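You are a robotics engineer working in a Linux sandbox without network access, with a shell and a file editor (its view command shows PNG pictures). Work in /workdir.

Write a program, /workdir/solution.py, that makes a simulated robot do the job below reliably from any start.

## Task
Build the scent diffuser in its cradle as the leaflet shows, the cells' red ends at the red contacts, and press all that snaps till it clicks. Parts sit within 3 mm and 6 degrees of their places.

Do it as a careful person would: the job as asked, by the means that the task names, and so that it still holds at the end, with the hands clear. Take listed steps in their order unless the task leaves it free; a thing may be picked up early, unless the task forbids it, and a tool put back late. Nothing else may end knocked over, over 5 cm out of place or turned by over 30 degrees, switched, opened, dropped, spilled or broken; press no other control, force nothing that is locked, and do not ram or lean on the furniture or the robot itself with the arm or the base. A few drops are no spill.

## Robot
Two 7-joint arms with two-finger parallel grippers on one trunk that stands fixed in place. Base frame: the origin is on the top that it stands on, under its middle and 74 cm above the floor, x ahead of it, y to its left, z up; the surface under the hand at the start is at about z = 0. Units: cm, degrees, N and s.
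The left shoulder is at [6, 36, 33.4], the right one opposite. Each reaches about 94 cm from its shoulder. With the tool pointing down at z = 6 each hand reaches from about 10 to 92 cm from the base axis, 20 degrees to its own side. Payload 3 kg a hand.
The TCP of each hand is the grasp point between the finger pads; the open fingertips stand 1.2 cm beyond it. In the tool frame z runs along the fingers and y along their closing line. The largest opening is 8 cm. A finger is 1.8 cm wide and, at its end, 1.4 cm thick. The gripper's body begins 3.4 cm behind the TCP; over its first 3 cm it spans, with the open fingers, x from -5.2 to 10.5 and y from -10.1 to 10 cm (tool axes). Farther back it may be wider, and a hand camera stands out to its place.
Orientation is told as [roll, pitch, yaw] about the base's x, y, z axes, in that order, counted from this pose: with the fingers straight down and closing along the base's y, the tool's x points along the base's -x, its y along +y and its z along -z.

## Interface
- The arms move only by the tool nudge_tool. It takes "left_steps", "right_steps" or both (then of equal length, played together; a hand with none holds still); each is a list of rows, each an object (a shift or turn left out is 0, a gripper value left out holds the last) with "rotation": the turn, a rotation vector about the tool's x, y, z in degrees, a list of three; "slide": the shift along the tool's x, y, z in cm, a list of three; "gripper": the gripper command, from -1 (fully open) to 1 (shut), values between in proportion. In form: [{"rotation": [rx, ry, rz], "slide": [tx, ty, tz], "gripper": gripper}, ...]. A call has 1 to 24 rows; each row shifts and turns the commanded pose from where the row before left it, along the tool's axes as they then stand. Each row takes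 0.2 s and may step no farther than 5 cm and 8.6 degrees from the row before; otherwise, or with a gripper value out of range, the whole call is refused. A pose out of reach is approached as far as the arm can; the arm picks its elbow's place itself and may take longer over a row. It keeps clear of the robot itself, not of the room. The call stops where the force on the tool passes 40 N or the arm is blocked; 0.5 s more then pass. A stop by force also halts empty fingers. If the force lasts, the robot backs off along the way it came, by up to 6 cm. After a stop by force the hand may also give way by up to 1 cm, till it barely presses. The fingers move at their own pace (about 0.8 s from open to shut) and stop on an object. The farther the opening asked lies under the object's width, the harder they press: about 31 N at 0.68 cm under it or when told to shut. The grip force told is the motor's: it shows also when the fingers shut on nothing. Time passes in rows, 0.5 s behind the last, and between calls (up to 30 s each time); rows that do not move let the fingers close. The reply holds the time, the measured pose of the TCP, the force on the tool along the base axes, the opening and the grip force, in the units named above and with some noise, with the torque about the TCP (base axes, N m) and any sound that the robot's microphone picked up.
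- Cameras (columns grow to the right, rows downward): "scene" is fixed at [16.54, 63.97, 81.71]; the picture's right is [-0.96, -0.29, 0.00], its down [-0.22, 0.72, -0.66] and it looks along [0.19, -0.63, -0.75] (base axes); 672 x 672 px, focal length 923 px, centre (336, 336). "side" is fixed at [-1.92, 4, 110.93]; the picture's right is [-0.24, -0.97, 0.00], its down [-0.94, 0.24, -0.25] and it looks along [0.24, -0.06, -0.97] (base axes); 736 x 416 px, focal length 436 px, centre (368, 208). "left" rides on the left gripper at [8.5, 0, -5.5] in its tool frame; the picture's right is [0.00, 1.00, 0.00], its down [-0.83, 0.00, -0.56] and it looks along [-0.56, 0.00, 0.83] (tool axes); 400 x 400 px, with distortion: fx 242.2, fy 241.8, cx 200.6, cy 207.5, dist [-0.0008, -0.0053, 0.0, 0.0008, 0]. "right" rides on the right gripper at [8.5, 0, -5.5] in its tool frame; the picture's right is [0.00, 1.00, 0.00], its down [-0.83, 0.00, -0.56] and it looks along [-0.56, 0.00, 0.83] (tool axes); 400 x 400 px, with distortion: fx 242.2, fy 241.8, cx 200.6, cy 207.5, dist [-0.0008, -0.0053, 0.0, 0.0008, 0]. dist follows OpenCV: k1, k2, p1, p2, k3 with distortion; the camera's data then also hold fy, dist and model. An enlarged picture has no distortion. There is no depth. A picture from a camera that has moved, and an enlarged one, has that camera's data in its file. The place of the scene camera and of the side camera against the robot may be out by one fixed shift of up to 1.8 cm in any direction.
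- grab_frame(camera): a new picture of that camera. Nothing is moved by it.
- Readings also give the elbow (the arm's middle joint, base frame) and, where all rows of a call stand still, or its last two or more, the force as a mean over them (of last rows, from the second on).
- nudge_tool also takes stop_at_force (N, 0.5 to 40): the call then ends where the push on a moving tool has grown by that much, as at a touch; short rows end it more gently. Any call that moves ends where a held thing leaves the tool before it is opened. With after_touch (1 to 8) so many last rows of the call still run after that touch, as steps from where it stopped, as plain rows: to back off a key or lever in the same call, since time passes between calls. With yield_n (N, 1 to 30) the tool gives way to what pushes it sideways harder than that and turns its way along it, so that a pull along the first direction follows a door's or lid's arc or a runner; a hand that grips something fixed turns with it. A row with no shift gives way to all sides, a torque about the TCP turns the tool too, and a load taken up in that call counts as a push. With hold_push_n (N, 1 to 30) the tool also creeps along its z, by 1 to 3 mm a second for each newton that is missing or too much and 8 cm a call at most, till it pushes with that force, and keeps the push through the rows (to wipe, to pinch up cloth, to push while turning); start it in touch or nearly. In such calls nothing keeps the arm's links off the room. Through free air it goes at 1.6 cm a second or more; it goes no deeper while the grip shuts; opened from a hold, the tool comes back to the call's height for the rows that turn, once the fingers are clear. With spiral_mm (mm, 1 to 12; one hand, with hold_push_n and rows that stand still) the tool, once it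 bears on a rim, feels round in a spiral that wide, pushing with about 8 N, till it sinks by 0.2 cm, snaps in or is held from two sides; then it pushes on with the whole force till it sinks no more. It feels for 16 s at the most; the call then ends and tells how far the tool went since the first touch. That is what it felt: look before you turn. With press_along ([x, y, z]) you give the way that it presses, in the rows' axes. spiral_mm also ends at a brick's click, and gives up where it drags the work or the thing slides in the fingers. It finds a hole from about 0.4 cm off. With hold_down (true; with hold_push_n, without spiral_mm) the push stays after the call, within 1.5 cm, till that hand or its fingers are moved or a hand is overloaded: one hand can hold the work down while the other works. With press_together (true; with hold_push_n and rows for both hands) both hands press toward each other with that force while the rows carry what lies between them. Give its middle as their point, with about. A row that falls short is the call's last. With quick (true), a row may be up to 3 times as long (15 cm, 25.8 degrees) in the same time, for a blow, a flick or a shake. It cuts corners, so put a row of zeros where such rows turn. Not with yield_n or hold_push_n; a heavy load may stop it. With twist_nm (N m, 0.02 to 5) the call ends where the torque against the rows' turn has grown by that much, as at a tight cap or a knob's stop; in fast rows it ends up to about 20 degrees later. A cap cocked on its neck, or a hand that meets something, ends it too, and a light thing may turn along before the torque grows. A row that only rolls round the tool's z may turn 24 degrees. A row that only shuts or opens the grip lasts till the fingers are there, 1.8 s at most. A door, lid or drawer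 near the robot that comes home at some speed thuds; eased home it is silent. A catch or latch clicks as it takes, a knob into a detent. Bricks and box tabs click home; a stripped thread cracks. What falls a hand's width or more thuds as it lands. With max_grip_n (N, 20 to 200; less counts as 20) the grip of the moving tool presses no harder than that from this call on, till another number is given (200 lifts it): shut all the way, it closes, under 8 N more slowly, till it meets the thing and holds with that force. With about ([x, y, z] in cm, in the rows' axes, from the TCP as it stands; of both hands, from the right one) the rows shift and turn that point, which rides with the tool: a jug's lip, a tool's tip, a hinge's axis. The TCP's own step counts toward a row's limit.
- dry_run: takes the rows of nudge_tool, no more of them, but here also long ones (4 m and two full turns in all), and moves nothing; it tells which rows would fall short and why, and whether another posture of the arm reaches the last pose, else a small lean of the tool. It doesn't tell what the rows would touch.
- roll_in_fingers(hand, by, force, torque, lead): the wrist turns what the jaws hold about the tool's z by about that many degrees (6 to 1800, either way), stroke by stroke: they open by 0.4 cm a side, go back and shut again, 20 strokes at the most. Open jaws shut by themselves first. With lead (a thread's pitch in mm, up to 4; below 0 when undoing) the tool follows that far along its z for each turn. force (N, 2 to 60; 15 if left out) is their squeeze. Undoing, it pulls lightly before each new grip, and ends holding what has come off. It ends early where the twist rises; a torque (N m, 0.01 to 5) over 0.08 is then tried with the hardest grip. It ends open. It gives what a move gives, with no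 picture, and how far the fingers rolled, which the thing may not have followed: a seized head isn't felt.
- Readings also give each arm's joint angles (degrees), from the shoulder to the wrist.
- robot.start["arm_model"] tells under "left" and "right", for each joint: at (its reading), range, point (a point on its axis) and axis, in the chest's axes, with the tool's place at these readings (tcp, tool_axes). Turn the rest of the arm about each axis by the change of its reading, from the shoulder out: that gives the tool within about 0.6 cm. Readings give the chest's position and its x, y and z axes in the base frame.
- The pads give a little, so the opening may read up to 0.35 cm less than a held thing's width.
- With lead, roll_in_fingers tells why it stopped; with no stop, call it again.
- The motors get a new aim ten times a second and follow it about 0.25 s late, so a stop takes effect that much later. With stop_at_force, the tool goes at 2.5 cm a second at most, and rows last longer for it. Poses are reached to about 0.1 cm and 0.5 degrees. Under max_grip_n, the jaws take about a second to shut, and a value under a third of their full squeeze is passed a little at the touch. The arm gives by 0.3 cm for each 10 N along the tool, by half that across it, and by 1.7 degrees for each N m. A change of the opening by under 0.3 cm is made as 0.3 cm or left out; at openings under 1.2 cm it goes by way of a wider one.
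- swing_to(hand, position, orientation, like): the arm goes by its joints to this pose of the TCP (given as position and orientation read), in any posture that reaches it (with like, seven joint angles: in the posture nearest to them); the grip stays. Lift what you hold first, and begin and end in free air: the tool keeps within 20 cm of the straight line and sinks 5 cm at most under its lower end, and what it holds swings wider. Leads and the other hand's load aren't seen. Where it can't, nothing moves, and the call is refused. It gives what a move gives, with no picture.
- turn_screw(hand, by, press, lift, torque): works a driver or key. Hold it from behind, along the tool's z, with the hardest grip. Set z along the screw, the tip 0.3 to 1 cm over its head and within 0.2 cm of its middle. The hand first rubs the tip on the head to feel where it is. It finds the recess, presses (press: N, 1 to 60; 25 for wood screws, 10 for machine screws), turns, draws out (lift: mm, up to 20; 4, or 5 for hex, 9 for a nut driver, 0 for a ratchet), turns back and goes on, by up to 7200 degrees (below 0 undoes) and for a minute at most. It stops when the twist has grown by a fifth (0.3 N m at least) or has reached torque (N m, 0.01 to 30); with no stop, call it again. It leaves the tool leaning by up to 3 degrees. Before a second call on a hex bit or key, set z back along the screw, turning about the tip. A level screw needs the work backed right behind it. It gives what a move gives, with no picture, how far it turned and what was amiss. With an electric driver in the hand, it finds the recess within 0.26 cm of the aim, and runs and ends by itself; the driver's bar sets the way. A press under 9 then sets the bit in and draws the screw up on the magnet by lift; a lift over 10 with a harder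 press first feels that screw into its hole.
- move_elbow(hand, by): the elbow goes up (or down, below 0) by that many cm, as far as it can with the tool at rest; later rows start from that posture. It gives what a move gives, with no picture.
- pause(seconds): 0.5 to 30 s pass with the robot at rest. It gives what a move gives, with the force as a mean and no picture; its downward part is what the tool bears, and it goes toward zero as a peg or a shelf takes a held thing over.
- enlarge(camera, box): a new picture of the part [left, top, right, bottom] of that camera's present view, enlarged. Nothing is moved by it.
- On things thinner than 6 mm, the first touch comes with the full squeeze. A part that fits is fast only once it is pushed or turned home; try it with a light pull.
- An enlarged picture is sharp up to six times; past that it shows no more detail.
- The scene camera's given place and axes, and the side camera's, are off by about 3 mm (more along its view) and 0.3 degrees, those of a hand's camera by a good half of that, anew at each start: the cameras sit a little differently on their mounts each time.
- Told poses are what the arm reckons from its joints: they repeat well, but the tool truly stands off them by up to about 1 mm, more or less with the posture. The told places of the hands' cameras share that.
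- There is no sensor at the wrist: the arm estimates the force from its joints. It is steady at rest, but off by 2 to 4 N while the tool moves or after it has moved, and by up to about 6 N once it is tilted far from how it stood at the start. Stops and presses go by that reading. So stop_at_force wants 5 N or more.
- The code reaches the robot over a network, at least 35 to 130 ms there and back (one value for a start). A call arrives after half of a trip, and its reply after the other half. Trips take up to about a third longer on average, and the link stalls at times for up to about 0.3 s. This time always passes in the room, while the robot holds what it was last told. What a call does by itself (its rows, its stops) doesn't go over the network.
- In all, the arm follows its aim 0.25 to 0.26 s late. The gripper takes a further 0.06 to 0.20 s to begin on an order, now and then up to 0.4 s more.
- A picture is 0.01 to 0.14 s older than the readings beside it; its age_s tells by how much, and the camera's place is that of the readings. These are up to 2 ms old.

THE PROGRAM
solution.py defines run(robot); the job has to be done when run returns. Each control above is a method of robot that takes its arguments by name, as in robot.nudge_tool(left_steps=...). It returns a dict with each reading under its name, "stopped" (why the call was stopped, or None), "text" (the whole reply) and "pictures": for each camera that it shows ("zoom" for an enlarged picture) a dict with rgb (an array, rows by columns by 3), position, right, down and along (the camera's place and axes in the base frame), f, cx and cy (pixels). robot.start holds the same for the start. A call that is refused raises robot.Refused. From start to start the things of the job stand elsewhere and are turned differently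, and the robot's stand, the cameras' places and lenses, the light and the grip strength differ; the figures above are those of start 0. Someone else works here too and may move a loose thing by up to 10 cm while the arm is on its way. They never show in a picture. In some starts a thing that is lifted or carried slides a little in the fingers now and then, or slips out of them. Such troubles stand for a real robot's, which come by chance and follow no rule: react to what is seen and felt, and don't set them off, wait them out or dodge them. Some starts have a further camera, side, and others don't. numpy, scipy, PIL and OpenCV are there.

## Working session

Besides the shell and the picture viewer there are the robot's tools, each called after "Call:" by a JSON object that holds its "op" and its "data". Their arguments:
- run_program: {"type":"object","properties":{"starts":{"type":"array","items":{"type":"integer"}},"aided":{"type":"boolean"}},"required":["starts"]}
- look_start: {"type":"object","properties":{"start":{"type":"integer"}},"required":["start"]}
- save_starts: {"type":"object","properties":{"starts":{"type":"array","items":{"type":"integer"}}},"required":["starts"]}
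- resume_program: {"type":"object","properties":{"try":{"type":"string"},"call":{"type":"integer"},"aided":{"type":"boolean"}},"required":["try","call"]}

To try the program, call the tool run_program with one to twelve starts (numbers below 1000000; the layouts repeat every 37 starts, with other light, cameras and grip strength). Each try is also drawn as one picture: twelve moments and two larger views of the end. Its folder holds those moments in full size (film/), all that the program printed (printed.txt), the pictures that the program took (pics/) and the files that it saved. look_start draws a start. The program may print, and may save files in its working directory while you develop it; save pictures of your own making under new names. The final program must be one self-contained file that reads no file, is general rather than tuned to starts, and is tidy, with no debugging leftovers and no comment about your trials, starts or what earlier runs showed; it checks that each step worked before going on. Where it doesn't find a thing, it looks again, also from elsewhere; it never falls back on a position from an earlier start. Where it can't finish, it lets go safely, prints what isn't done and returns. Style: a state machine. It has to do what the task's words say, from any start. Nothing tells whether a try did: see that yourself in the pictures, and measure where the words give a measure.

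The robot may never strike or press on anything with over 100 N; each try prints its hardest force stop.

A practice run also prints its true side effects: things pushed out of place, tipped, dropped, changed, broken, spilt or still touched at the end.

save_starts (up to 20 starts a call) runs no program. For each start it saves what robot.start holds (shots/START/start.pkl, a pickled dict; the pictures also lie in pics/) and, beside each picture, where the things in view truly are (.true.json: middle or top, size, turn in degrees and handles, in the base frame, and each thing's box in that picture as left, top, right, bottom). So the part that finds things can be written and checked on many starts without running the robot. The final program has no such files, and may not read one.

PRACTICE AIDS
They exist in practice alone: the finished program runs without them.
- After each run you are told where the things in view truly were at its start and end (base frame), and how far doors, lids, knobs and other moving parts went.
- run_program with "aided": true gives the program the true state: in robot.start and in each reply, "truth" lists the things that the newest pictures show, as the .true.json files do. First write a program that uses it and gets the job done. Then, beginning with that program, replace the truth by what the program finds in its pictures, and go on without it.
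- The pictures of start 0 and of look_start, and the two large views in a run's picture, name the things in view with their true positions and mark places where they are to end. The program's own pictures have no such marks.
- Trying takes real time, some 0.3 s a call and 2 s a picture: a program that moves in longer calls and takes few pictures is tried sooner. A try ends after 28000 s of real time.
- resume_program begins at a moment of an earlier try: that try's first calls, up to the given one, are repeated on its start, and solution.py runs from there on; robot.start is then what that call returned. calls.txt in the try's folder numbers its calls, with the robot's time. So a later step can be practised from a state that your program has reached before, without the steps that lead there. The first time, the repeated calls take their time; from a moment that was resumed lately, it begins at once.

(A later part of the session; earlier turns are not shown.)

```bash
cd /workdir && ls && wc -l src/*.py dev/hooks.py && cat build.sh && cat runs/025_start49/log.txt | cut -c1-220 | tail -n 80
```

```text
__pycache__
build.sh
dev
old
pics
runs
shots
solution.py
src
start0
tmp
  241 src/a_geometry.py
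  149 src/b_shapes.py
  162 src/c_fitting.py
  202 src/d_hand.py
  135 src/e_kit.py
  181 src/f_finding.py
  112 src/g_bench.py
  188 src/h_planning.py
  325 src/i_machine.py
   65 dev/hooks.py
 1760 total
#!/bin/bash
cd /workdir
if [ "$1" = final ]; then cat src/*.py > solution.py; else (cat src/*.py | sed 's/^        print(f"{step.kind.name}: in place")//'; cat dev/hooks.py) > solution.py; fi
python -m py_compile solution.py && wc -l solution.py
== step 0 chassis call 0 t 0 real 0
    001_chassis_prepare_calibrate s0.88 n182 p2 d[-0.06  0.13 -0.19  0.12 -0.04 -0.11]
    002_chassis_prepare_calibrate s0.87 n182 p2 d[-0.04 -0.17  0.03 -0.02  0.04  0.02]
  found 19/19 in 40s retainer(35,26)0.48 cap(42,5)0.48 retainer(43,43)0.48 cap(44,16)0.46 cap(38,18)0.46 cover(19,-18)0.41 sleeve(44,-11)0.40 bundle(33,-20)0.37 knob(38,13)0.35 cell(51,15)0.30 cell(43,20)0.30 cradle(30,1
  plan right cost 1.5 at [21.58 26.29  1.64] yaw 41 lean 30 final False call 51
    003_chassis_approach_genexpr s0.53 n1393 p2 d[-0.06  0.07  0.07 -0.04  0.01 -0.17]
  !! grasp: the hand didn't get over the part call 62 t 88 (array([21.56, 26.34, 11.43]), 6.5, [36.3, 62.7, 53.1, 76.6, -27.4, 84.8, 47.8])
  found 17/17 in 26s retainer(35,26)0.47 retainer(43,43)0.47 cap(42,5)0.46 cap(38,18)0.46 cap(44,16)0.45 sleeve(44,-11)0.39 cover(19,-18)0.39 bundle(33,-20)0.36 knob(38,13)0.34 cell(52,15)0.31 cell(43,20)0.29 fan(36,41)0
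  plan right cost 1.5 at [21.62 26.31  1.64] yaw 41 lean 30 final False call 112
     dry right hand would fall short: row 11 (row 11: the arm would meet the robot's body; short by 4.0 cm and 0.0 degrees; no clear posture reaches the last pose from here; it does with the tool turned by [0.0, 14.0, -5
     dry right hand would fall short: row 12 (row 12: the arm would meet the robot's body; short by 4.0 cm and 0.0 degrees; no clear posture reaches the last pose from here; it does with the tool turned by [0.0, 14.0, -5
     dry right hand would fall short: row 13 (row 13: the arm would meet the robot's body; short by 4.0 cm and 0.0 degrees; no clear posture reaches the last pose from here; it does with the tool turned by [0.0, 14.0, -5
     dry right hand would fall short: row 13 (row 13: the arm would meet the robot's body; short by 4.2 cm and 0.0 degrees; no clear posture reaches the last pose from here; it does with the tool turned by [0.0, 14.0, -5
     dry right hand would fall short: row 11 (row 11: the arm would meet the robot's body; short by 4.1 cm and 0.0 degrees; no clear posture reaches the last pose from here; it does with the tool turned by [0.0, 14.0, -5
     dry right hand would fall short: row 12 (row 12: the arm would meet the robot's body; short by 4.6 cm and 0.0 degrees; no clear posture reaches the last pose from here; it does with the tool turned by [0.0, 14.0, -5
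     dry right hand would fall short: row 13 (row 13: the arm would meet the robot's body; short by 4.0 cm and 0.0 degrees; no clear posture reaches the last pose from here; it does with the tool turned by [0.0, 14.0, -5
     dry right hand would fall short: row 13 (row 13: the arm would meet the robot's body; short by 4.1 cm and 0.0 degrees; no clear posture reaches the last pose from here; it does with the tool turned by [0.0, 14.0, -5
     dry right hand would fall short: row 12 (row 12: the arm would meet the robot's body; short by 4.0 cm and 0.0 degrees; no clear posture reaches the last pose from here; it does with the tool turned by [0.0, 14.0, -5
     dry right hand would fall short: row 13 (row 13: the arm would meet the robot's body; short by 4.1 cm and 0.0 degrees; no clear posture reaches the last pose from here; it does with the tool turned by [0.0, 14.0, -5
     dry right hand would fall short: row 11 (row 11: the arm would meet the robot's body; short by 4.0 cm and 0.0 degrees; no clear posture reaches the last pose from here; it does with the tool turned by [0.0, 14.0, -5
     dry right hand would fall short: row 12 (row 12: the arm would meet the robot's body; short by 4.0 cm and 0.0 degrees; no clear posture reaches the last pose from here; it does with the tool turned by [0.0, 14.0, -5
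  !! approach: no way to the place call 125 t 160 (array([ 22.03, -70.37,  44.01]), 8.01, [-58.8, -32.8, -4.9, 134.4, -2.8, 78.5, 2.9])
  found 17/17 in 26s retainer(35,26)0.47 retainer(43,43)0.46 cap(42,5)0.46 cap(44,16)0.44 cap(38,18)0.44 cover(19,-18)0.39 sleeve(44,-11)0.39 bundle(33,-20)0.36 knob(38,13)0.34 cell(51,15)0.29 cell(43,20)0.29 fan(36,41)0
  plan left cost 5.3 at [21.56 26.29  1.63] yaw 41 lean 45 final False call 174
    004_chassis_approach_genexpr s0.26 n1404 p2 d[-0.83  0.35 -0.02 -0.    0.01  0.44]
  !! approach: the part is not where it was call 180 t 230 (array([21.51, 26.26,  7.11]), 8.01, [-20.1, 0.5, 28.9, 172.4, 44.6, 50.0, 7.3])
  found 17/17 in 26s retainer(35,26)0.48 retainer(43,43)0.48 cap(42,5)0.47 cap(44,16)0.45 cap(38,18)0.44 sleeve(44,-11)0.40 cover(19,-18)0.40 bundle(33,-20)0.37 knob(38,13)0.33 cell(43,20)0.29 cell(51,15)0.29 fan(36,41)0
  plan right cost 0.4 at [ 7.41 16.84  1.35] yaw 41 lean 0 final False call 229
     dry right hand would fall short: row 11 (row 11: the arm would meet the other arm; short by 7.2 cm and 5.0 degrees; no clear posture reaches the last pose from here; it does with the tool turned by [30.0, -2.0, 0.0]
     dry right hand would fall short: row 11, 12 (row 11: the arm would meet the other arm; short by 6.9 cm and 5.0 degrees; no clear posture reaches the last pose from here; it does with the tool turned by [30.0, -2.0, 
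     dry right hand would fall short: row 12, 13 (row 12: the arm would meet the other arm; short by 5.7 cm and 0.0 degrees; no clear posture reaches the last pose from here; it does with the tool turned by [30.0, -2.0, 
     dry right hand would fall short: row 11, 12 (row 11: the arm would meet the other arm; short by 6.8 cm and 5.0 degrees; no clear posture reaches the last pose from here; it does with the tool turned by [30.0, -2.0, 
     dry right hand would fall short: row 12, 13 (row 12: the arm would meet the other arm; short by 6.3 cm and 0.0 degrees; no clear posture reaches the last pose from here; it does with the tool turned by [30.0, -2.0, 
     dry right hand would fall short: row 11, 12 (row 11: the arm would meet the other arm; short by 6.8 cm and 5.0 degrees; no clear posture reaches the last pose from here; it does with the tool turned by [30.0, -2.0, 
     dry right hand would fall short: row 11, 12, 13 (row 11: the arm would meet the robot's body; short by 1.2 cm and 1.0 degrees; no clear posture reaches the last pose from here; it does with the tool turned by [30.0,
     dry right hand would fall short: row 13, 14 (row 13: the arm would meet the other arm; short by 6.7 cm and 0.0 degrees; no clear posture reaches the last pose from here; it does with the tool turned by [30.0, -2.0, 
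     dry right hand would fall short: row 12, 13 (row 12: the arm would meet the other arm; short by 9.4 cm and 7.0 degrees; no clear posture reaches the last pose from here; it does with the tool turned by [30.0, -2.0, 
     dry right hand would fall short: row 12, 13, 14 (row 12: the arm would meet the robot's body; short by 0.9 cm and 1.0 degrees; no clear posture reaches the last pose from here; it does with the tool turned by [30.0,
     dry right hand would fall short: row 14, 15 (row 14: the arm would meet the other arm; short by 7.0 cm and 0.0 degrees; no clear posture reaches the last pose from here; it does with the tool turned by [30.0, -2.0, 
     dry right hand would fall short: row 12, 13 (row 12: the arm would meet the other arm; short by 11.3 cm and 8.0 degrees; no clear posture reaches the last pose from here; it does with the tool turned by [30.0, -2.0,
  !! approach: no way to the place call 242 t 295 (array([ 22.12, -70.45,  43.96]), 8.01, [-56.7, -32.7, -6.5, 134.3, -3.7, 78.5, 3.3])
  found 17/17 in 25s cap(42,5)0.47 retainer(35,26)0.47 retainer(43,43)0.46 cap(44,16)0.45 cap(38,18)0.44 cover(19,-18)0.40 sleeve(44,-11)0.40 bundle(33,-20)0.37 knob(38,13)0.35 cell(51,15)0.31 cell(43,20)0.30 fan(36,41)0
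  plan right cost 0.2 at [ 7.42 16.82  1.35] yaw -139 lean 0 final False call 291
    005_chassis_approach_genexpr s0.57 n939 p4 d[-0.07  0.14  0.05  0.08 -0.02  0.19]
    006_chassis_grasp_held s0.53 n868 p4 d[-0.04  0.06 -0.02 -0.56 -0.01 -0.22]
  carry cost 6.2 stage [10.5 15.   0. ] [49.1, 37.0, 35.2, 126.4, -44.9, 29.6, -102.1]
  !! set_down: no way to the place call 315 t 387 (array([ 7.31, 17.04,  3.42]), 5.72, [65.4, 31.6, 20.2, 128.3, -26.8, 23.9, -114.1])
  carry cost 6.5 stage [14.  18.5  0. ] [63.0, 27.9, 23.2, 129.6, -24.4, 26.5, -115.8]
    007_chassis_set_down_held s0.54 n880 p4 d[-0.01  0.02  0.05  0.52  0.04 -0.07]
END todo 17 call 333 t 403 real 385
```

```bash
cd /workdir && cat src/i_machine.py
```

```text
# ----------------------------------------------------------------------------
# The job as a state machine
# ----------------------------------------------------------------------------

PARKING = (38, 65, 44)   # distance and outward bearing from the shoulder, height
SURVEYS = [  # rounds of views: distance from the shoulder, height, lean and outward bearings
    (38, 48, 16, (-50, -15, 20, 55)),
    (46, 38, 4, (-65, -35, -5, 25, 55)),
]
PLANS_PER_STEP = 10
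GOOD_FIT = 0.33


class Mishap(Exception):
    """Something did not go as expected."""


class Builder:
    """Each state is a method that does its part, checks it and returns the next state."""

    def __init__(self, robot):
        self.hands = [Hand(robot, side) for side in ("left", "right")]
        self.hand = None       # the hand at work
        self.bench = Bench()
        self.todo = list(LEAFLET)
        self.plans = 0         # made for the present step
        self.pickup = None
        self.held = None       # the pose of the part in the tool frame
        self.destination = None
        self.seat = None       # where the last look at the work showed the seat

    @property
    def step(self):
        return self.todo[0]

    def planner(self):
        return Planner(self.bench, self.hands, self.step)

    # Moving about

    def parking(self, hand):
        distance, bearing, height = PARKING
        return hand.pose_at(distance, bearing * hand.outward, height)

    def swing_high(self, hand, pose):
        """A move well above everything on the table."""
        hand.follow(hand.arc(hand.round_shoulder(hand.pose), hand.round_shoulder(pose)), 4.8)

    def put_to_work(self, hand):
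        if self.hand not in (None, hand):
            self.travel(self.parking(self.hand))
        self.hand = hand

    def boxes(self):
        boxes = hand_boxes(self.hand.opening)
        if self.held is None:
            return boxes
        load = carry(self.held, self.step.kind.shape.skin)
        return np.array([*boxes, (load.min(0), load.max(0))])

    def travel(self, goal):
        hand, floor = self.hand, 8.5 if self.held is None else CARRYING_HEIGHT
        hand.lift_elbow()
        for legs in itertools.islice(ways(self.bench, hand, goal, self.boxes(), floor), 12):
            if not legs or hand.can_follow(sum(legs, [])):
                for leg in legs:
                    self.expect(hand.follow(leg, 4.0 if self.held is None else 3.0), "the hand was stopped on its way")
                if (apart(hand.pose, goal) < (1.0, 4.0)).all():
                    return
                break
        hand.out_of_reach.append(goal)
        raise Mishap("no way to the place")

    @staticmethod
    def expect(fact, otherwise):
        if not fact:
            raise Mishap(otherwise)

    # Looking

    def held_shape(self):
        return filter_shape(self.hand.opening) if self.step.kind is FILTER else self.step.kind.shape

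    def holding(self):
        kind = self.step.kind
        return self.held is not None and self.hand.opening > (kind.squeeze or self.pickup.grip.width) - 0.6

    def look_at_held(self):
        """Finds the part in the fingers."""
        hand, kind, shape = self.hand, self.step.kind, self.held_shape()
        self.expect(self.holding(), "the part is gone from the fingers")
        pose = hand.pose @ self.held
        pictures = hand.photograph(carry(pose, shape.skin), 0.6)
        cov = spread((0.1, 0.06, 0.04), (0.5, 0.7, 1.5 if kind.period else 0.01), hand.pose[:3, :3])
        fit = fit_shape(shape, pose, cov, pictures, [hand.body()])
        self.expect(fit.support > GOOD_FIT, "the part doesn't show in the fingers")
        self.held = inverse(hand.pose) @ fit.pose

    def look_at_work(self, doubt):
        """Finds the work round the seat, and from it the seat."""
        hand, bench, assembly = self.hand, self.bench, self.bench.assembly()
        size = np.abs(self.step.kind.shape.skin).max() + 3.5
        points = assembly.skin[np.linalg.norm(assembly.skin - self.step.seat, axis=1) < size]
        pictures = hand.photograph(carry(bench.work, points), 0.2 + 2 * doubt, 3 if size > 10 else 2)
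        blockers = [hand.body()] + ([] if self.held is None else [(self.held_shape(), hand.pose @ self.held)])
        fit = fit_shape(assembly, bench.work, spread((doubt, doubt, 0.06), (0.12, 0.12, 3 * doubt)), pictures, blockers)
        self.expect(fit.support > GOOD_FIT, "the work doesn't show")
        bench.work = flat(*fit.pose[:2, 3], CRADLE_FLOOR, heading(fit.pose[:3, 0]))
        self.seat = frame(carry(fit.pose, self.step.seat), bench.work[:3, :3]) @ self.destination.pose

    def tool_over_seat(self, height):
        return raised(self.seat @ inverse(self.held), height)

    def above_seat(self):
        """How far the held part still has to go."""
        return (self.hand.pose @ self.held)[2, 3] - self.seat[2, 3]

    # The states

    def prepare(self):
        for hand in self.hands:
            calibrated = hand.calibrate()
            hand.rise(38 - hand.pose[2, 3], 4.0)
            place = hand.round_shoulder(hand.pose)
            place[[0, 2]] = PARKING[0], PARKING[2]
            hand.follow([hand.pose_at(*place)])
            if not calibrated:
                hand.calibrate()
        self.swing_high(self.hands[1], self.parking(self.hands[1]))
        return self.survey

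    def survey(self):
        """Looks over the whole table, again from elsewhere where a part doesn't show."""
        bench, pictures = self.bench, []
        if self.hand:
            self.travel(self.parking(self.hand))
        kinds = [step.kind for step in self.todo] + ([CRADLE, RACK] if bench.work is None else [])
        known = [] if bench.work is None else bench.placed() + bench.fixtures
        for distance, height, lean, bearings in SURVEYS:
            for hand in self.hands:
                for bearing in bearings:
                    self.swing_high(hand, hand.pose_at(distance, bearing * hand.outward, height, 0, 0, lean, 0))
                    pictures += hand.quarters()
                self.swing_high(hand, self.parking(hand))
            finder = Finder(pictures, Grid(flat(-10, -105), (95, 195), 0.25))
            found = finder.find(kinds, known)
            if len(found) == len(kinds):
                break
        self.hand = None
        bench.room = Room(finder, known + found, self.hands)
        bench.loose = [thing for thing in found if thing.kind not in (CRADLE, RACK)]
        bench.fixtures += [thing for thing in found if thing.kind is RACK]
        for thing in found:
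            if thing.kind is CRADLE:
                along = heading(thing.pose[:3, 0])
                bench.work = flat(*thing.pose[:2, 3], CRADLE_FLOOR, wrapped(along + 90, 180) - 90)
        return self.give_up if bench.work is None else self.plan

    def plan(self):
        if not self.todo:
            return self.finish
        self.plans += 1
        if self.plans > PLANS_PER_STEP:
            return self.give_up
        self.pickup = self.planner().best_pickup(self.hand)
        self.expect(self.pickup, "no way to take the part")
        return self.approach

    def approach(self):
        """Hovers over the part and finds it exactly."""
        self.put_to_work(self.pickup.hand)
        hand, thing, planned = self.hand, self.pickup.thing, self.pickup.tool()
        near = self.bench.surroundings([planned[:3, 3]])
        hover = raised(planned, thing.points()[:, 2].max() + FINGERTIP + 3 - planned[2, 3])
        while near.gap(hand_boxes(WIDE_OPEN), hover) < 0.8:
            hover = raised(hover, 1)
        self.travel(hover)
        props = props_under(thing, self.bench.fixtures)
        pictures = hand.photograph(np.vstack([other.points() for other in [thing, *props]]), 1.0)
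        fit = (fit_propped if props else fit_resting)(thing.kind, thing.pose, 0.25, pictures, [hand.body()])
        for prop in props:
            prop.pose = fit_resting(prop.kind, prop.pose, 0.2, pictures, [hand.body(), (thing.kind.shape, fit.pose)]).pose
        self.expect(fit.support > GOOD_FIT, "the part is not where it was")
        thing.pose = fit.pose
        return self.grasp if (apart(planned, self.pickup.tool()) < (0.7, 8.0)).all() else self.plan

    def grasp(self):
        hand, pickup, kind = self.hand, self.pickup, self.step.kind
        thing, tool = pickup.thing, pickup.tool()
        above = raised(tool, thing.points()[:, 2].max() + 0.5 - lowest_corners(hand_boxes(0), tool).min())
        hand.open_to(pickup.grip.width + FINGER_PLAY)
        self.expect(hand.reach(raised(above, 1.5), within=0.05), "the hand didn't get over the part")
        self.expect(hand.follow([tool], 0.4, stop_at_force=8) and hand.reach(tool, 1.0), "something is under the fingers")
        hand.open_to(kind.squeeze, max_grip_n=kind.grip_force)
        hand.rest()
        self.held = inverse(hand.pose) @ thing.pose @ pickup.twin
        self.bench.loose.remove(thing)
        self.expect(self.holding() and hand.opening < pickup.grip.width + 0.4, "the fingers didn't get the part")
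        hand.rise(2.0, 1.0)
        self.look_at_held()
        return self.carry

    def carry(self):
        hand, step = self.hand, self.step
        self.destination = self.planner().destination(hand, self.pickup.grip, hand.pose[:3, 3])
        self.expect(np.isfinite(self.destination.cost), "nowhere to take the part")
        if not self.destination.seat:
            return self.set_down
        self.seat = self.bench.work @ flat(*step.seat) @ self.destination.pose
        look = self.tool_over_seat(step.depth + 2.0)
        if step.kind in (CHASSIS, COVER):
            look = min((look @ flat(0, side * 7.5, -1) for side in SIDES), key=hand.strain)
            while self.bench.surroundings([look[:3, 3]]).gap(self.boxes(), look) < 1:
                look = raised(look, 1)
        self.travel(look)
        return self.align

    def set_down(self):
        """Stands the part on a free place, to take it anew."""
        hand, kind, place = self.hand, self.step.kind, self.destination.pose
        self.travel(raised(place @ inverse(self.held), 2.5))
        self.look_at_held()
        self.expect(hand.reach(raised(place @ inverse(self.held), 0.5), within=0.05), "the hand didn't get to the place")
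        hand.follow([raised(place @ inverse(self.held), -0.15)], 0.15, stop_at_force=6)
        self.bench.loose.append(Thing(kind, place))
        self.let_go(self.pickup.grip.width + 2)
        return self.plan

    def let_go(self, opening):
        self.hand.open_to(opening)
        self.held = None
        self.hand.rise(4.0)
        self.hand.open_to(WIDE_OPEN)

    def align(self):
        hand, step = self.hand, self.step
        self.look_at_held()
        self.look_at_work(0.25 if step.kind is CHASSIS else 0.12)
        if step.kind in (CHASSIS, COVER):
            self.expect(hand.follow([self.tool_over_seat(self.above_seat())], 2.0), "the hand was stopped over the work")
        self.expect(hand.reach(self.tool_over_seat(step.depth + 0.4)), "the hand didn't get over the seat")
        self.look_at_held()
        if step.kind not in (CHASSIS, COVER):
            self.look_at_work(0.05)
        self.expect(hand.reach(self.tool_over_seat(step.depth + 0.25)), "the hand didn't get over the seat")
        return self.insert

    def insert(self):
        """Lowers the part into its seat, feels for the way where it catches, and pushes it home."""
        hand, step = self.hand, self.step
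        hand.clicked = False
        if step.kind is FILTER or step.let_go:
            hand.follow([self.tool_over_seat(step.let_go)], 0.15, stop_at_force=8)
        else:
            hand.follow([self.tool_over_seat(-0.15)], 0.15, stop_at_force=8)
            if not hand.clicked and self.above_seat() > 0.3:
                hand.push(8)
            if not hand.clicked and self.above_seat() > 0.3:
                hand.push(12, spiral_mm=2)
            self.expect(hand.clicked or self.above_seat() < 0.3, "the part doesn't go in")
            for force in (8, 15, 21) if step.snaps else (10,):
                if not hand.clicked:
                    hand.push(force)
        self.let_go(self.pickup.grip.width + FINGER_PLAY)
        return self.press if step.snaps and not hand.clicked else self.check

    def press(self):
        """Presses the part with the fingertips, harder and harder, till it clicks."""
        hand, step = self.hand, self.step
        top = step.kind.height if step.kind is not COVER else COVER_TOP
        tip = np.array([0.78 * np.clip(-10 * hand.pose[2, 0], -1, 1), 0, FINGERTIP])
        touch = frame(self.seat[:3, 3] + (top + step.let_go / 2) * UP, hand.pose[:3, :3]) @ frame(-tip)
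        hand.open_to(step.straddle)
        self.expect(hand.reach(raised(touch, 2.0)), "the hand didn't get over the part")
        hand.follow([touch], 0.3, stop_at_force=8)
        for force in (10, 18, 24, 30):
            if not hand.clicked:
                hand.push(force)
        self.let_go(step.straddle)
        return self.check

    def check(self):
        hand, step, bench = self.hand, self.step, self.bench
        shape = step.kind.shape
        pictures = hand.photograph(carry(self.seat, shape.skin), 0.6)
        cov = spread((0.08, 0.08, 0.2), (1.5, 1.5, 1.5 if step.kind.period else 0.01))
        fit = fit_shape(shape, self.seat, cov, pictures, [hand.body(), (bench.assembly(), bench.work)])
        bench.built.append(Thing(step.kind, flat(*step.seat) @ self.destination.pose))
        print(f"{step.kind.name}: in place")
        self.todo.pop(0)
        self.plans = 0
        return self.plan

    def recover(self):
        hand = self.hand
        self.plans += 1
        if self.plans > PLANS_PER_STEP:
            return self.give_up
        if hand is None:
            return self.survey
        hand.rest()
        if self.holding():
            hand.rise(self.step.depth + 2)
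            return self.carry
        self.let_go(hand.opening + FINGER_PLAY)
        return self.survey

    def finish(self):
        self.travel(self.parking(self.hand))
        print("The diffuser is built.")

    def give_up(self):
        print("Not done: " + ", ".join(step.kind.name for step in self.todo))


def run(robot):
    builder = Builder(robot)
    state = builder.prepare
    while state:
        try:
            state = state()
        except (Mishap, robot.Refused) as mishap:
            print(f"{state.__name__}: {mishap}")
            state = builder.recover
```

```bash
cd /workdir && cat src/a_geometry.py src/b_shapes.py
```

```text
import itertools
from dataclasses import dataclass, field
from functools import cache, cached_property

import cv2
import numpy as np
from scipy import ndimage
from scipy.spatial.transform import Rotation

# ----------------------------------------------------------------------------
# Poses: 4 x 4 matrices, lengths in cm, angles in degrees
# ----------------------------------------------------------------------------

UP = np.array([0.0, 0.0, 1.0])
POINTING_DOWN = np.diag([-1.0, 1.0, -1.0])


def frame(place=(0, 0, 0), axes=np.eye(3)):
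    pose = np.eye(4)
    pose[:3, :3], pose[:3, 3] = axes, place
    return pose


def turn(vector):
    return Rotation.from_rotvec(np.array(vector, float), degrees=True).as_matrix()


def turn_of(axes):
    return Rotation.from_matrix(axes).as_rotvec(degrees=True)


def flat(x=0.0, y=0.0, z=0.0, yaw=0.0):
    return frame((x, y, z), turn((0, 0, yaw)))


def inverse(pose):
    return frame(-pose[:3, :3].T @ pose[:3, 3], pose[:3, :3].T)


def carry(pose, points):
    return np.asarray(points, float) @ pose[:3, :3].T + pose[:3, 3]


def raised(pose, height):
    return flat(z=height) @ pose


def shifted(pose, step):
    """The pose moved by step[:3] and turned in place by step[3:], both in base axes."""
    step = np.r_[step, np.zeros(6 - len(step))]
    return frame(pose[:3, 3] + step[:3], turn(step[3:]) @ pose[:3, :3])


def step_between(start, end):
    return np.r_[end[:3, 3] - start[:3, 3], turn_of(end[:3, :3] @ start[:3, :3].T)]


def heading(vector):
    return float(np.degrees(np.arctan2(vector[1], vector[0])))


def wrapped(angle, period=360.0):
    return (angle + period / 2) % period - period / 2


def angle_between(a, b):
    return float(np.degrees(np.arctan2(np.linalg.norm(np.cross(a, b)), np.dot(a, b))))


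def unit(vector):
    return vector / np.maximum(np.linalg.norm(vector, axis=-1, keepdims=True), 1e-9)


def polar(radius, angle):
    return radius * np.cos(np.radians(angle)), radius * np.sin(np.radians(angle))


def spread(shifts, turns, axes=np.eye(3)):
    """Covariance of a pose, from its standard deviations along and about the given axes."""
    root = np.kron(np.eye(2), axes) * np.r_[shifts, turns]
    return root @ root.T


# ----------------------------------------------------------------------------
# Shapes: the edges that a thing shows, and the solids that hide edges
# ----------------------------------------------------------------------------

class Shape:
    def __init__(self, pitch=0.2):
        self.pitch = pitch
        self.points, self.tangents = np.zeros((0, 3)), np.zeros((0, 3))
        self.boxes, self.cones, self.flanks = [], [], []

    def _count(self, length, least):
        return max(least, int(length / self.pitch + 0.437))

    def _add(self, points, tangents):
        self.points = np.vstack([self.points, points])
        self.tangents = np.vstack([self.tangents, np.broadcast_to(tangents, points.shape)])
        return self

    def line(self, a, b, margin=0.06):
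        a, b = np.array(a, float), np.array(b, float)
        length = np.linalg.norm(b - a)
        share = min(margin / length, 0.3)
        return self._add(a + np.outer(np.linspace(share, 1 - share, self._count(length, 2)), b - a), unit(b - a))

    def loop(self, corners, z, margin=0.06):
        for a, b in zip(corners, corners[1:] + corners[:1]):
            self.line((*a, z), (*b, z), margin)
        return self

    def rectangle(self, x, y, z, margin=0.06):
        return self.loop([(x[0], y[0]), (x[1], y[0]), (x[1], y[1]), (x[0], y[1])], z, margin)

    def arc(self, radius, z, at=(0, 0), start=0.0, end=360.0):
        count = self._count(np.radians(end - start) * radius, max(2, int((end - start) / 30)))
        angles = start + (np.arange(count) + 0.5) * (end - start) / count
        c, s = polar(1.0, angles)
        return self._add(np.c_[at[0] + radius * c, at[1] + radius * s, np.full(count, z)], np.c_[-s, c, 0 * c])

    def block(self, x, y, z):
        """A box that only hides."""
        self.boxes.append(np.sort([x, y, z], axis=1).T)
        return self

    def box(self, x, y, z, margin=0.06, foot=True, posts=True):
        self.rectangle(x, y, z[1], margin)
        if foot:
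            self.rectangle(x, y, z[0], margin)
        if posts:
            for corner in itertools.product(x, y):
                self.line((*corner, z[0]), (*corner, z[1]))
        return self.block(x, y, z)

    def lathe(self, profile, at=(0, 0), rims=None):
        """A turned body; the profile of (radius, z) runs up its outside."""
        for i, (radius, z) in enumerate(profile):
            if radius > 0 and (rims is None or i in rims):
                self.arc(radius, z, at)
        for (r0, z0), (r1, z1) in zip(profile, profile[1:]):
            self.cones.append((*at, r0, z0, r1, z1))
            if z1 - z0 > 0.25:
                self.flanks.append((*at, r0, z0, r1, z1))
        return self

    def post(self, radius, z, at=(0, 0), chamfer=0.0, foot=True):
        top = [(radius, z[1] - chamfer), (radius - chamfer, z[1])] if chamfer else [(radius, z[1])]
        return self.lathe([(0, z[0]), (radius, z[0]), *top, (0, z[1])], at, (1, 2, 3) if foot else (2, 3))

    @cached_property
    def skin(self):
        """Points all over the surface, about half a cm apart."""
        points = [self.points]
        for low, high in self.boxes:
            x, y = (np.linspace(a, b, 2 + int((b - a) / 0.7)) for a, b in zip(low[:2], high[:2]))
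            points.append(list(itertools.product(x, y, high[2:])))
        for x, y, r0, z0, r1, z1 in self.cones:
            for share in np.linspace(0, 1, 2 + int(np.hypot(r1 - r0, z1 - z0) / 0.6)):
                radius = r0 + share * (r1 - r0)
                c, s = polar(radius, np.linspace(0, 360, 4 + int(14 * radius), endpoint=False))
                points.append(np.c_[x + c, y + s, np.full(len(c), z0 + share * (z1 - z0))])
        points = np.vstack(points)
        return points[np.unique(np.round(points / 0.3), axis=0, return_index=True)[1]]

    def edges(self, eye):
        """Edge points and their directions, with the outlines of round bodies as seen from the eye."""
        points, tangents = [self.points], [self.tangents]
        for x, y, r0, z0, r1, z1 in self.flanks:
            away = max(np.hypot(eye[0] - x, eye[1] - y), 1e-6)
            cosine = (r0 + (r1 - r0) * (eye[2] - z0) / (z1 - z0)) / away
            if abs(cosine) < 1:
                shares = np.linspace(0.15, 0.85, self._count(z1 - z0, 2))
                for side in (-1, 1):
                    c, s = polar(1.0, heading(eye[:2] - (x, y)) + side * np.degrees(np.arccos(cosine)))
                    a, b = np.array([x + r0 * c, y + r0 * s, z0]), np.array([x + r1 * c, y + r1 * s, z1])
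                    points.append(a + np.outer(shares, b - a))
                    tangents.append(np.tile(unit(b - a), (len(shares), 1)))
        return np.vstack(points), np.vstack(tangents)

    def hides(self, points, eye, swell=-0.012):
        """Which of the points lie behind one of the solids."""
        rays = eye - points
        reach = np.linalg.norm(rays, axis=1)[:, None]
        rays = rays / reach
        rays[np.abs(rays) < 1e-9] = 1e-9
        hidden = np.zeros(len(points), bool)
        if self.boxes:
            boxes = np.array(self.boxes) + np.array([-swell, swell])[:, None]
            t = (boxes[None] - points[:, None, None]) / rays[:, None, None]
            enter, leave = t.min(2).max(2), t.max(2).min(2)
            hidden |= ((leave > np.maximum(enter, 0)) & (enter < reach)).any(1)
        if self.cones:
            x, y, r0, z0, r1, z1 = np.array(self.cones, float).T
            px, py, pz = points[:, :1] - x, points[:, 1:2] - y, points[:, 2:] - z0
            dx, dy, dz = rays[:, :1], rays[:, 1:2], rays[:, 2:]
            level = np.abs(z1 - z0) < 1e-6
            t = -pz / dz
            radius = np.hypot(px + t * dx, py + t * dy)
            inside = (radius > np.minimum(r0, r1) - swell - 0.013) & (radius < np.maximum(r0, r1) + swell)
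            hidden |= (level & inside & (t > 0.04) & (t < reach)).any(1)
            rise = np.where(level, 1.0, z1 - z0)
            slope = (r1 - r0) / rise
            here = r0 + swell * np.sign(rise) + slope * pz
            a = dx ** 2 + dy ** 2 - (slope * dz) ** 2 + 1e-12
            b = px * dx + py * dy - here * slope * dz
            square = b ** 2 - a * (px ** 2 + py ** 2 - here ** 2)
            for sign in (-1, 1):
                t = (-b + sign * np.sqrt(np.maximum(square, 0))) / a
                share = (pz + t * dz) / rise
                hidden |= (~level & (square > 0) & (t > 0.06) & (t < reach) & (share > 0) & (share < 1)).any(1)
        return hidden


class Group:
    """Shapes that keep their poses toward each other."""

    def __init__(self, *members):
        self.members = members

    def edges(self, eye):
        each = [(shape.edges(carry(inverse(pose), eye)), pose) for shape, pose in self.members]
        return (np.vstack([carry(pose, points) for (points, _), pose in each]),
                np.vstack([tangents @ pose[:3, :3].T for (_, tangents), pose in each]))

    def hides(self, points, eye, swell=-0.012):
        return hidden_by(self.members, points, eye, swell)

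    @cached_property
    def skin(self):
        return np.vstack([carry(pose, shape.skin) for shape, pose in self.members])


def hidden_by(bodies, points, eye, swell):
    hidden = np.zeros(len(points), bool)
    for shape, pose in bodies:
        back = inverse(pose)
        hidden |= shape.hides(carry(back, points), carry(back, eye), swell)
    return hidden



# ----------------------------------------------------------------------------
# The kit. Each part's origin is under its middle; x runs toward the fan
# ----------------------------------------------------------------------------

SIDES = (-1, 1)
TURRET_X = 5.5
LYING = turn((0, 90, 0))


def both(half):
    return -half, half


def fivefold(shape, corners, z):
    for k in range(5):
        turned = carry(flat(yaw=72 * k), [(*corner, z) for corner in corners])
        for a, b in zip(turned, turned[1:]):
            shape.line(a, b, 0.04)


def cradle_shape():
    shape = Shape().box(both(9.55), both(3.645), (0, 0.58), posts=False)
    for a in SIDES:
        shape.box((a * 9.55, a * 11.65), both(1.18), (0, 0.35), posts=False).block((a * 10.2, a * 11.1), both(0.45), (0, 0.6))
        for x, y in [((8.82, 9.52), both(3.585)), ((5.58, 8.76), (2.936, 3.636)), ((5.58, 8.76), (-3.636, -2.936))]:
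            shape.box((a * x[0], a * x[1]), y, (0.6, 1.06))
            shape.box((a * (x[0] + 0.15), a * (x[1] - 0.15)), (y[0] + 0.15, y[1] - 0.15), (1.06, 1.29), foot=False, posts=False)
    return shape


def rack_shape():
    shape = Shape().box(both(3.7), both(2.17), (0, 0.3), posts=False)
    for a, b in itertools.product(SIDES, SIDES):
        across = (b * 1.3, b * 1.9)
        shape.box((a * 1.55, a * 3.25), across, (0.3, 0.7), posts=False)
        shape.box((a * 1.25, a * 1.55), across, (0.3, 1.4), foot=False).box((a * 3.25, a * 3.55), across, (0.3, 1.4), foot=False)
    return shape


def chassis_shape():
    shape = Shape().box(both(8.8), both(2.9), (0, 0.8)).box(both(8.493), both(2.597), (0.8, 0.92), posts=False)
    shape.box(both(8.37), both(2.475), (0.92, 1.1), foot=False, posts=False)
    for a in SIDES:
        for b in SIDES:
            shape.post(0.373, (1.1, 1.4), (TURRET_X + a * 1.6, b * 1.6)).post(0.373, (1.1, 1.9), (a * 1.6, b * 1.7))
        shape.post(0.167, (1.4, 3.0), (TURRET_X + a * 1.6, a * 1.6), 0.1).post(0.167, (1.9, 2.6), (a * 1.6, 1.7), 0.1)
        for x in (-8.283, -2.917):
            shape.box((x - 0.105, x + 0.105), (a * 0.5, a * 1.7), (1.1, 2.615))
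        for x in (-7.0, -4.2):
            clip = (x - 0.29, x + 0.29)
            shape.box(clip, (a * 0.335, a * 1.865), (1.1, 1.49), posts=False)
            shape.box(clip, (a * 0.06, a * 0.335), (1.1, 2.23), foot=False).box(clip, (a * 1.865, a * 2.135), (1.1, 2.23))
    return shape


def fan_shape():
    shape = Shape(0.12).box(both(2.0), both(2.0), (0, 1.0), margin=0.35, posts=False).arc(1.7, 1.0).arc(0.72, 0.95)
    for corner in itertools.product(both(1.6), repeat=2):
        shape.arc(0.2, 1.0, corner)
    return shape


def board_shape():
    shape = Shape(0.12).box(both(2.2), both(2.3), (0, 0.15), margin=0.3, posts=False)
    shape.box(both(0.68), (0.12, 1.48), (0.15, 1.16), foot=False).post(0.3, (1.16, 2.77), (0, 0.8), 0.1, foot=False)
    for a in SIDES:
        shape.arc(0.2, 0.15, (a * 1.6, 1.7)).box((a * 0.664, a * 1.536), (-1.736, -0.864), (0.15, 0.92))
        shape.post(0.22, (0.92, 2.8), (a * 1.1, -1.3), 0.1)
    return shape


def cell_shape():
    body = Shape(0.1).lathe([(0, -2.5), (0.71, -2.5), (0.71, 1.25), (0.71, 2.32), (0, 2.32)])
    return Group((body, frame((0, 0, 0.71), LYING)))


def cover_shape():
    shape = Shape().box(both(8.8), both(2.9), (0, 2.9)).rectangle((-7.98, -3.2), both(2.085), 2.9)
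    shape.lathe([(2.317, 2.9), (2.317, 3.25), (2.2, 3.39), (2.037, 3.29), (2.037, 2.9)], (TURRET_X, 0))
    shape.arc(1.48, 2.9, (TURRET_X, 0)).arc(0.4, 2.9, (0, 0.8))
    for a in SIDES:
        shape.arc(0.32, 2.9, (a * 1.1, -1.3)).arc(0.25, 2.9, (a * 1.1, -2.455))
    return shape


def hatch_shape():
    shape = Shape(0.12).box(both(2.632), both(2.334), (0.5, 0.65), posts=False).box(both(1.35), both(0.596), (0.65, 1.515))
    return shape.rectangle(both(1.265), both(0.51), 1.6).block(both(2.35), both(2.05), (0, 0.5))


def knob_shape():
    return Shape(0.08).lathe([(0, 0), (0.922, 0), (0.922, 0.92), (0.91, 1.5), (0, 1.5)])


def button_shape(radius, height):
    return Shape(0.08).post(radius, (0, height), chamfer=0.125)


def filter_shape(width=4.0):
    """The soft pad, squeezed to this width along its y."""
    shape = Shape(0.12).post(2.0, (0, 0.9))
    if width < 4.0:
        squeeze = (1, width / 4.0, 1)
        shape.points, shape.tangents = shape.points * squeeze, unit(shape.tangents * squeeze)
        shape.cones, shape.flanks = [(0, 0, width / 2, 0, width / 2, 0.9), (0, 0, width / 2, 0.9, 0, 0.9)], []
    return shape


def cup_shape():
    profile = [(0, 0), (2.75, 0), (2.75, 1.89), (2.45, 1.89), (2.45, 3.15), (2.355, 3.29), (2.25, 3.29),
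               (2.146, 3.13), (2.146, 1.7), (0, 1.7)]
    shape = Shape(0.15).lathe(profile, rims=range(1, 8))
    for k in range(5):
        shape.arc(0.645, 1.89, polar(1.13, 72 * k)).arc(0.34, 1.89, polar(1.13, 72 * k))
    return shape


def bundle_shape():
    shape = Shape(0.1).arc(2.07, 3.78).arc(2.07, 4.09)
    shape.cones += [(0, 0, 1.8, 0.6, 1.8, 5.87), (0, 0, 1.95, 5.87, 1.95, 6.8), (0, 0, 1.95, 6.8, 0, 6.8)]
    for b in SIDES:
        fivefold(shape, [(0.309, b * 0.167), (1.597, b * 1.104)], 6.8)
        fivefold(shape, [(0.41, b * 0.135), (1.52, b * 0.943)], 6.8)
        fivefold(shape, [(1.859, 0), (1.824, b * 0.45), (1.71, b * 0.85)], 6.8)
        fivefold(shape, [(1.9, 0), (1.86, b * 0.45), (1.75, b * 0.85)], 0.86)
        for z in (5.87, 6.8):
            fivefold(shape, [(1.966, 0), (1.922, b * 0.5), (1.806, b * 0.95)], z)
    return shape


class Clear(Shape):
    def hides(self, points, eye, swell=0.0):
        return np.zeros(len(points), bool)


def sleeve_shape():
    return Clear(0.15).lathe([(2.762, 0), (2.762, 6.8)]).arc(2.56, 0).arc(2.56, 6.8)


def vent_cap_shape():
    profile = [(0, 0), (2.4, 0), (2.4, 0.7), (2.766, 0.7), (2.766, 1.69), (2.466, 2.0), (0, 2.0)]
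    shape = Shape(0.12).lathe(profile, rims=(3, 4, 5))
    for b in SIDES:
        fivefold(shape, [(0.68, b * 0.13), (1.35, b * 0.62)], 2.0)
    for k in range(5):
        shape.arc(1.67, 2.0, start=72 * k - 19, end=72 * k + 19)
    return shape
```

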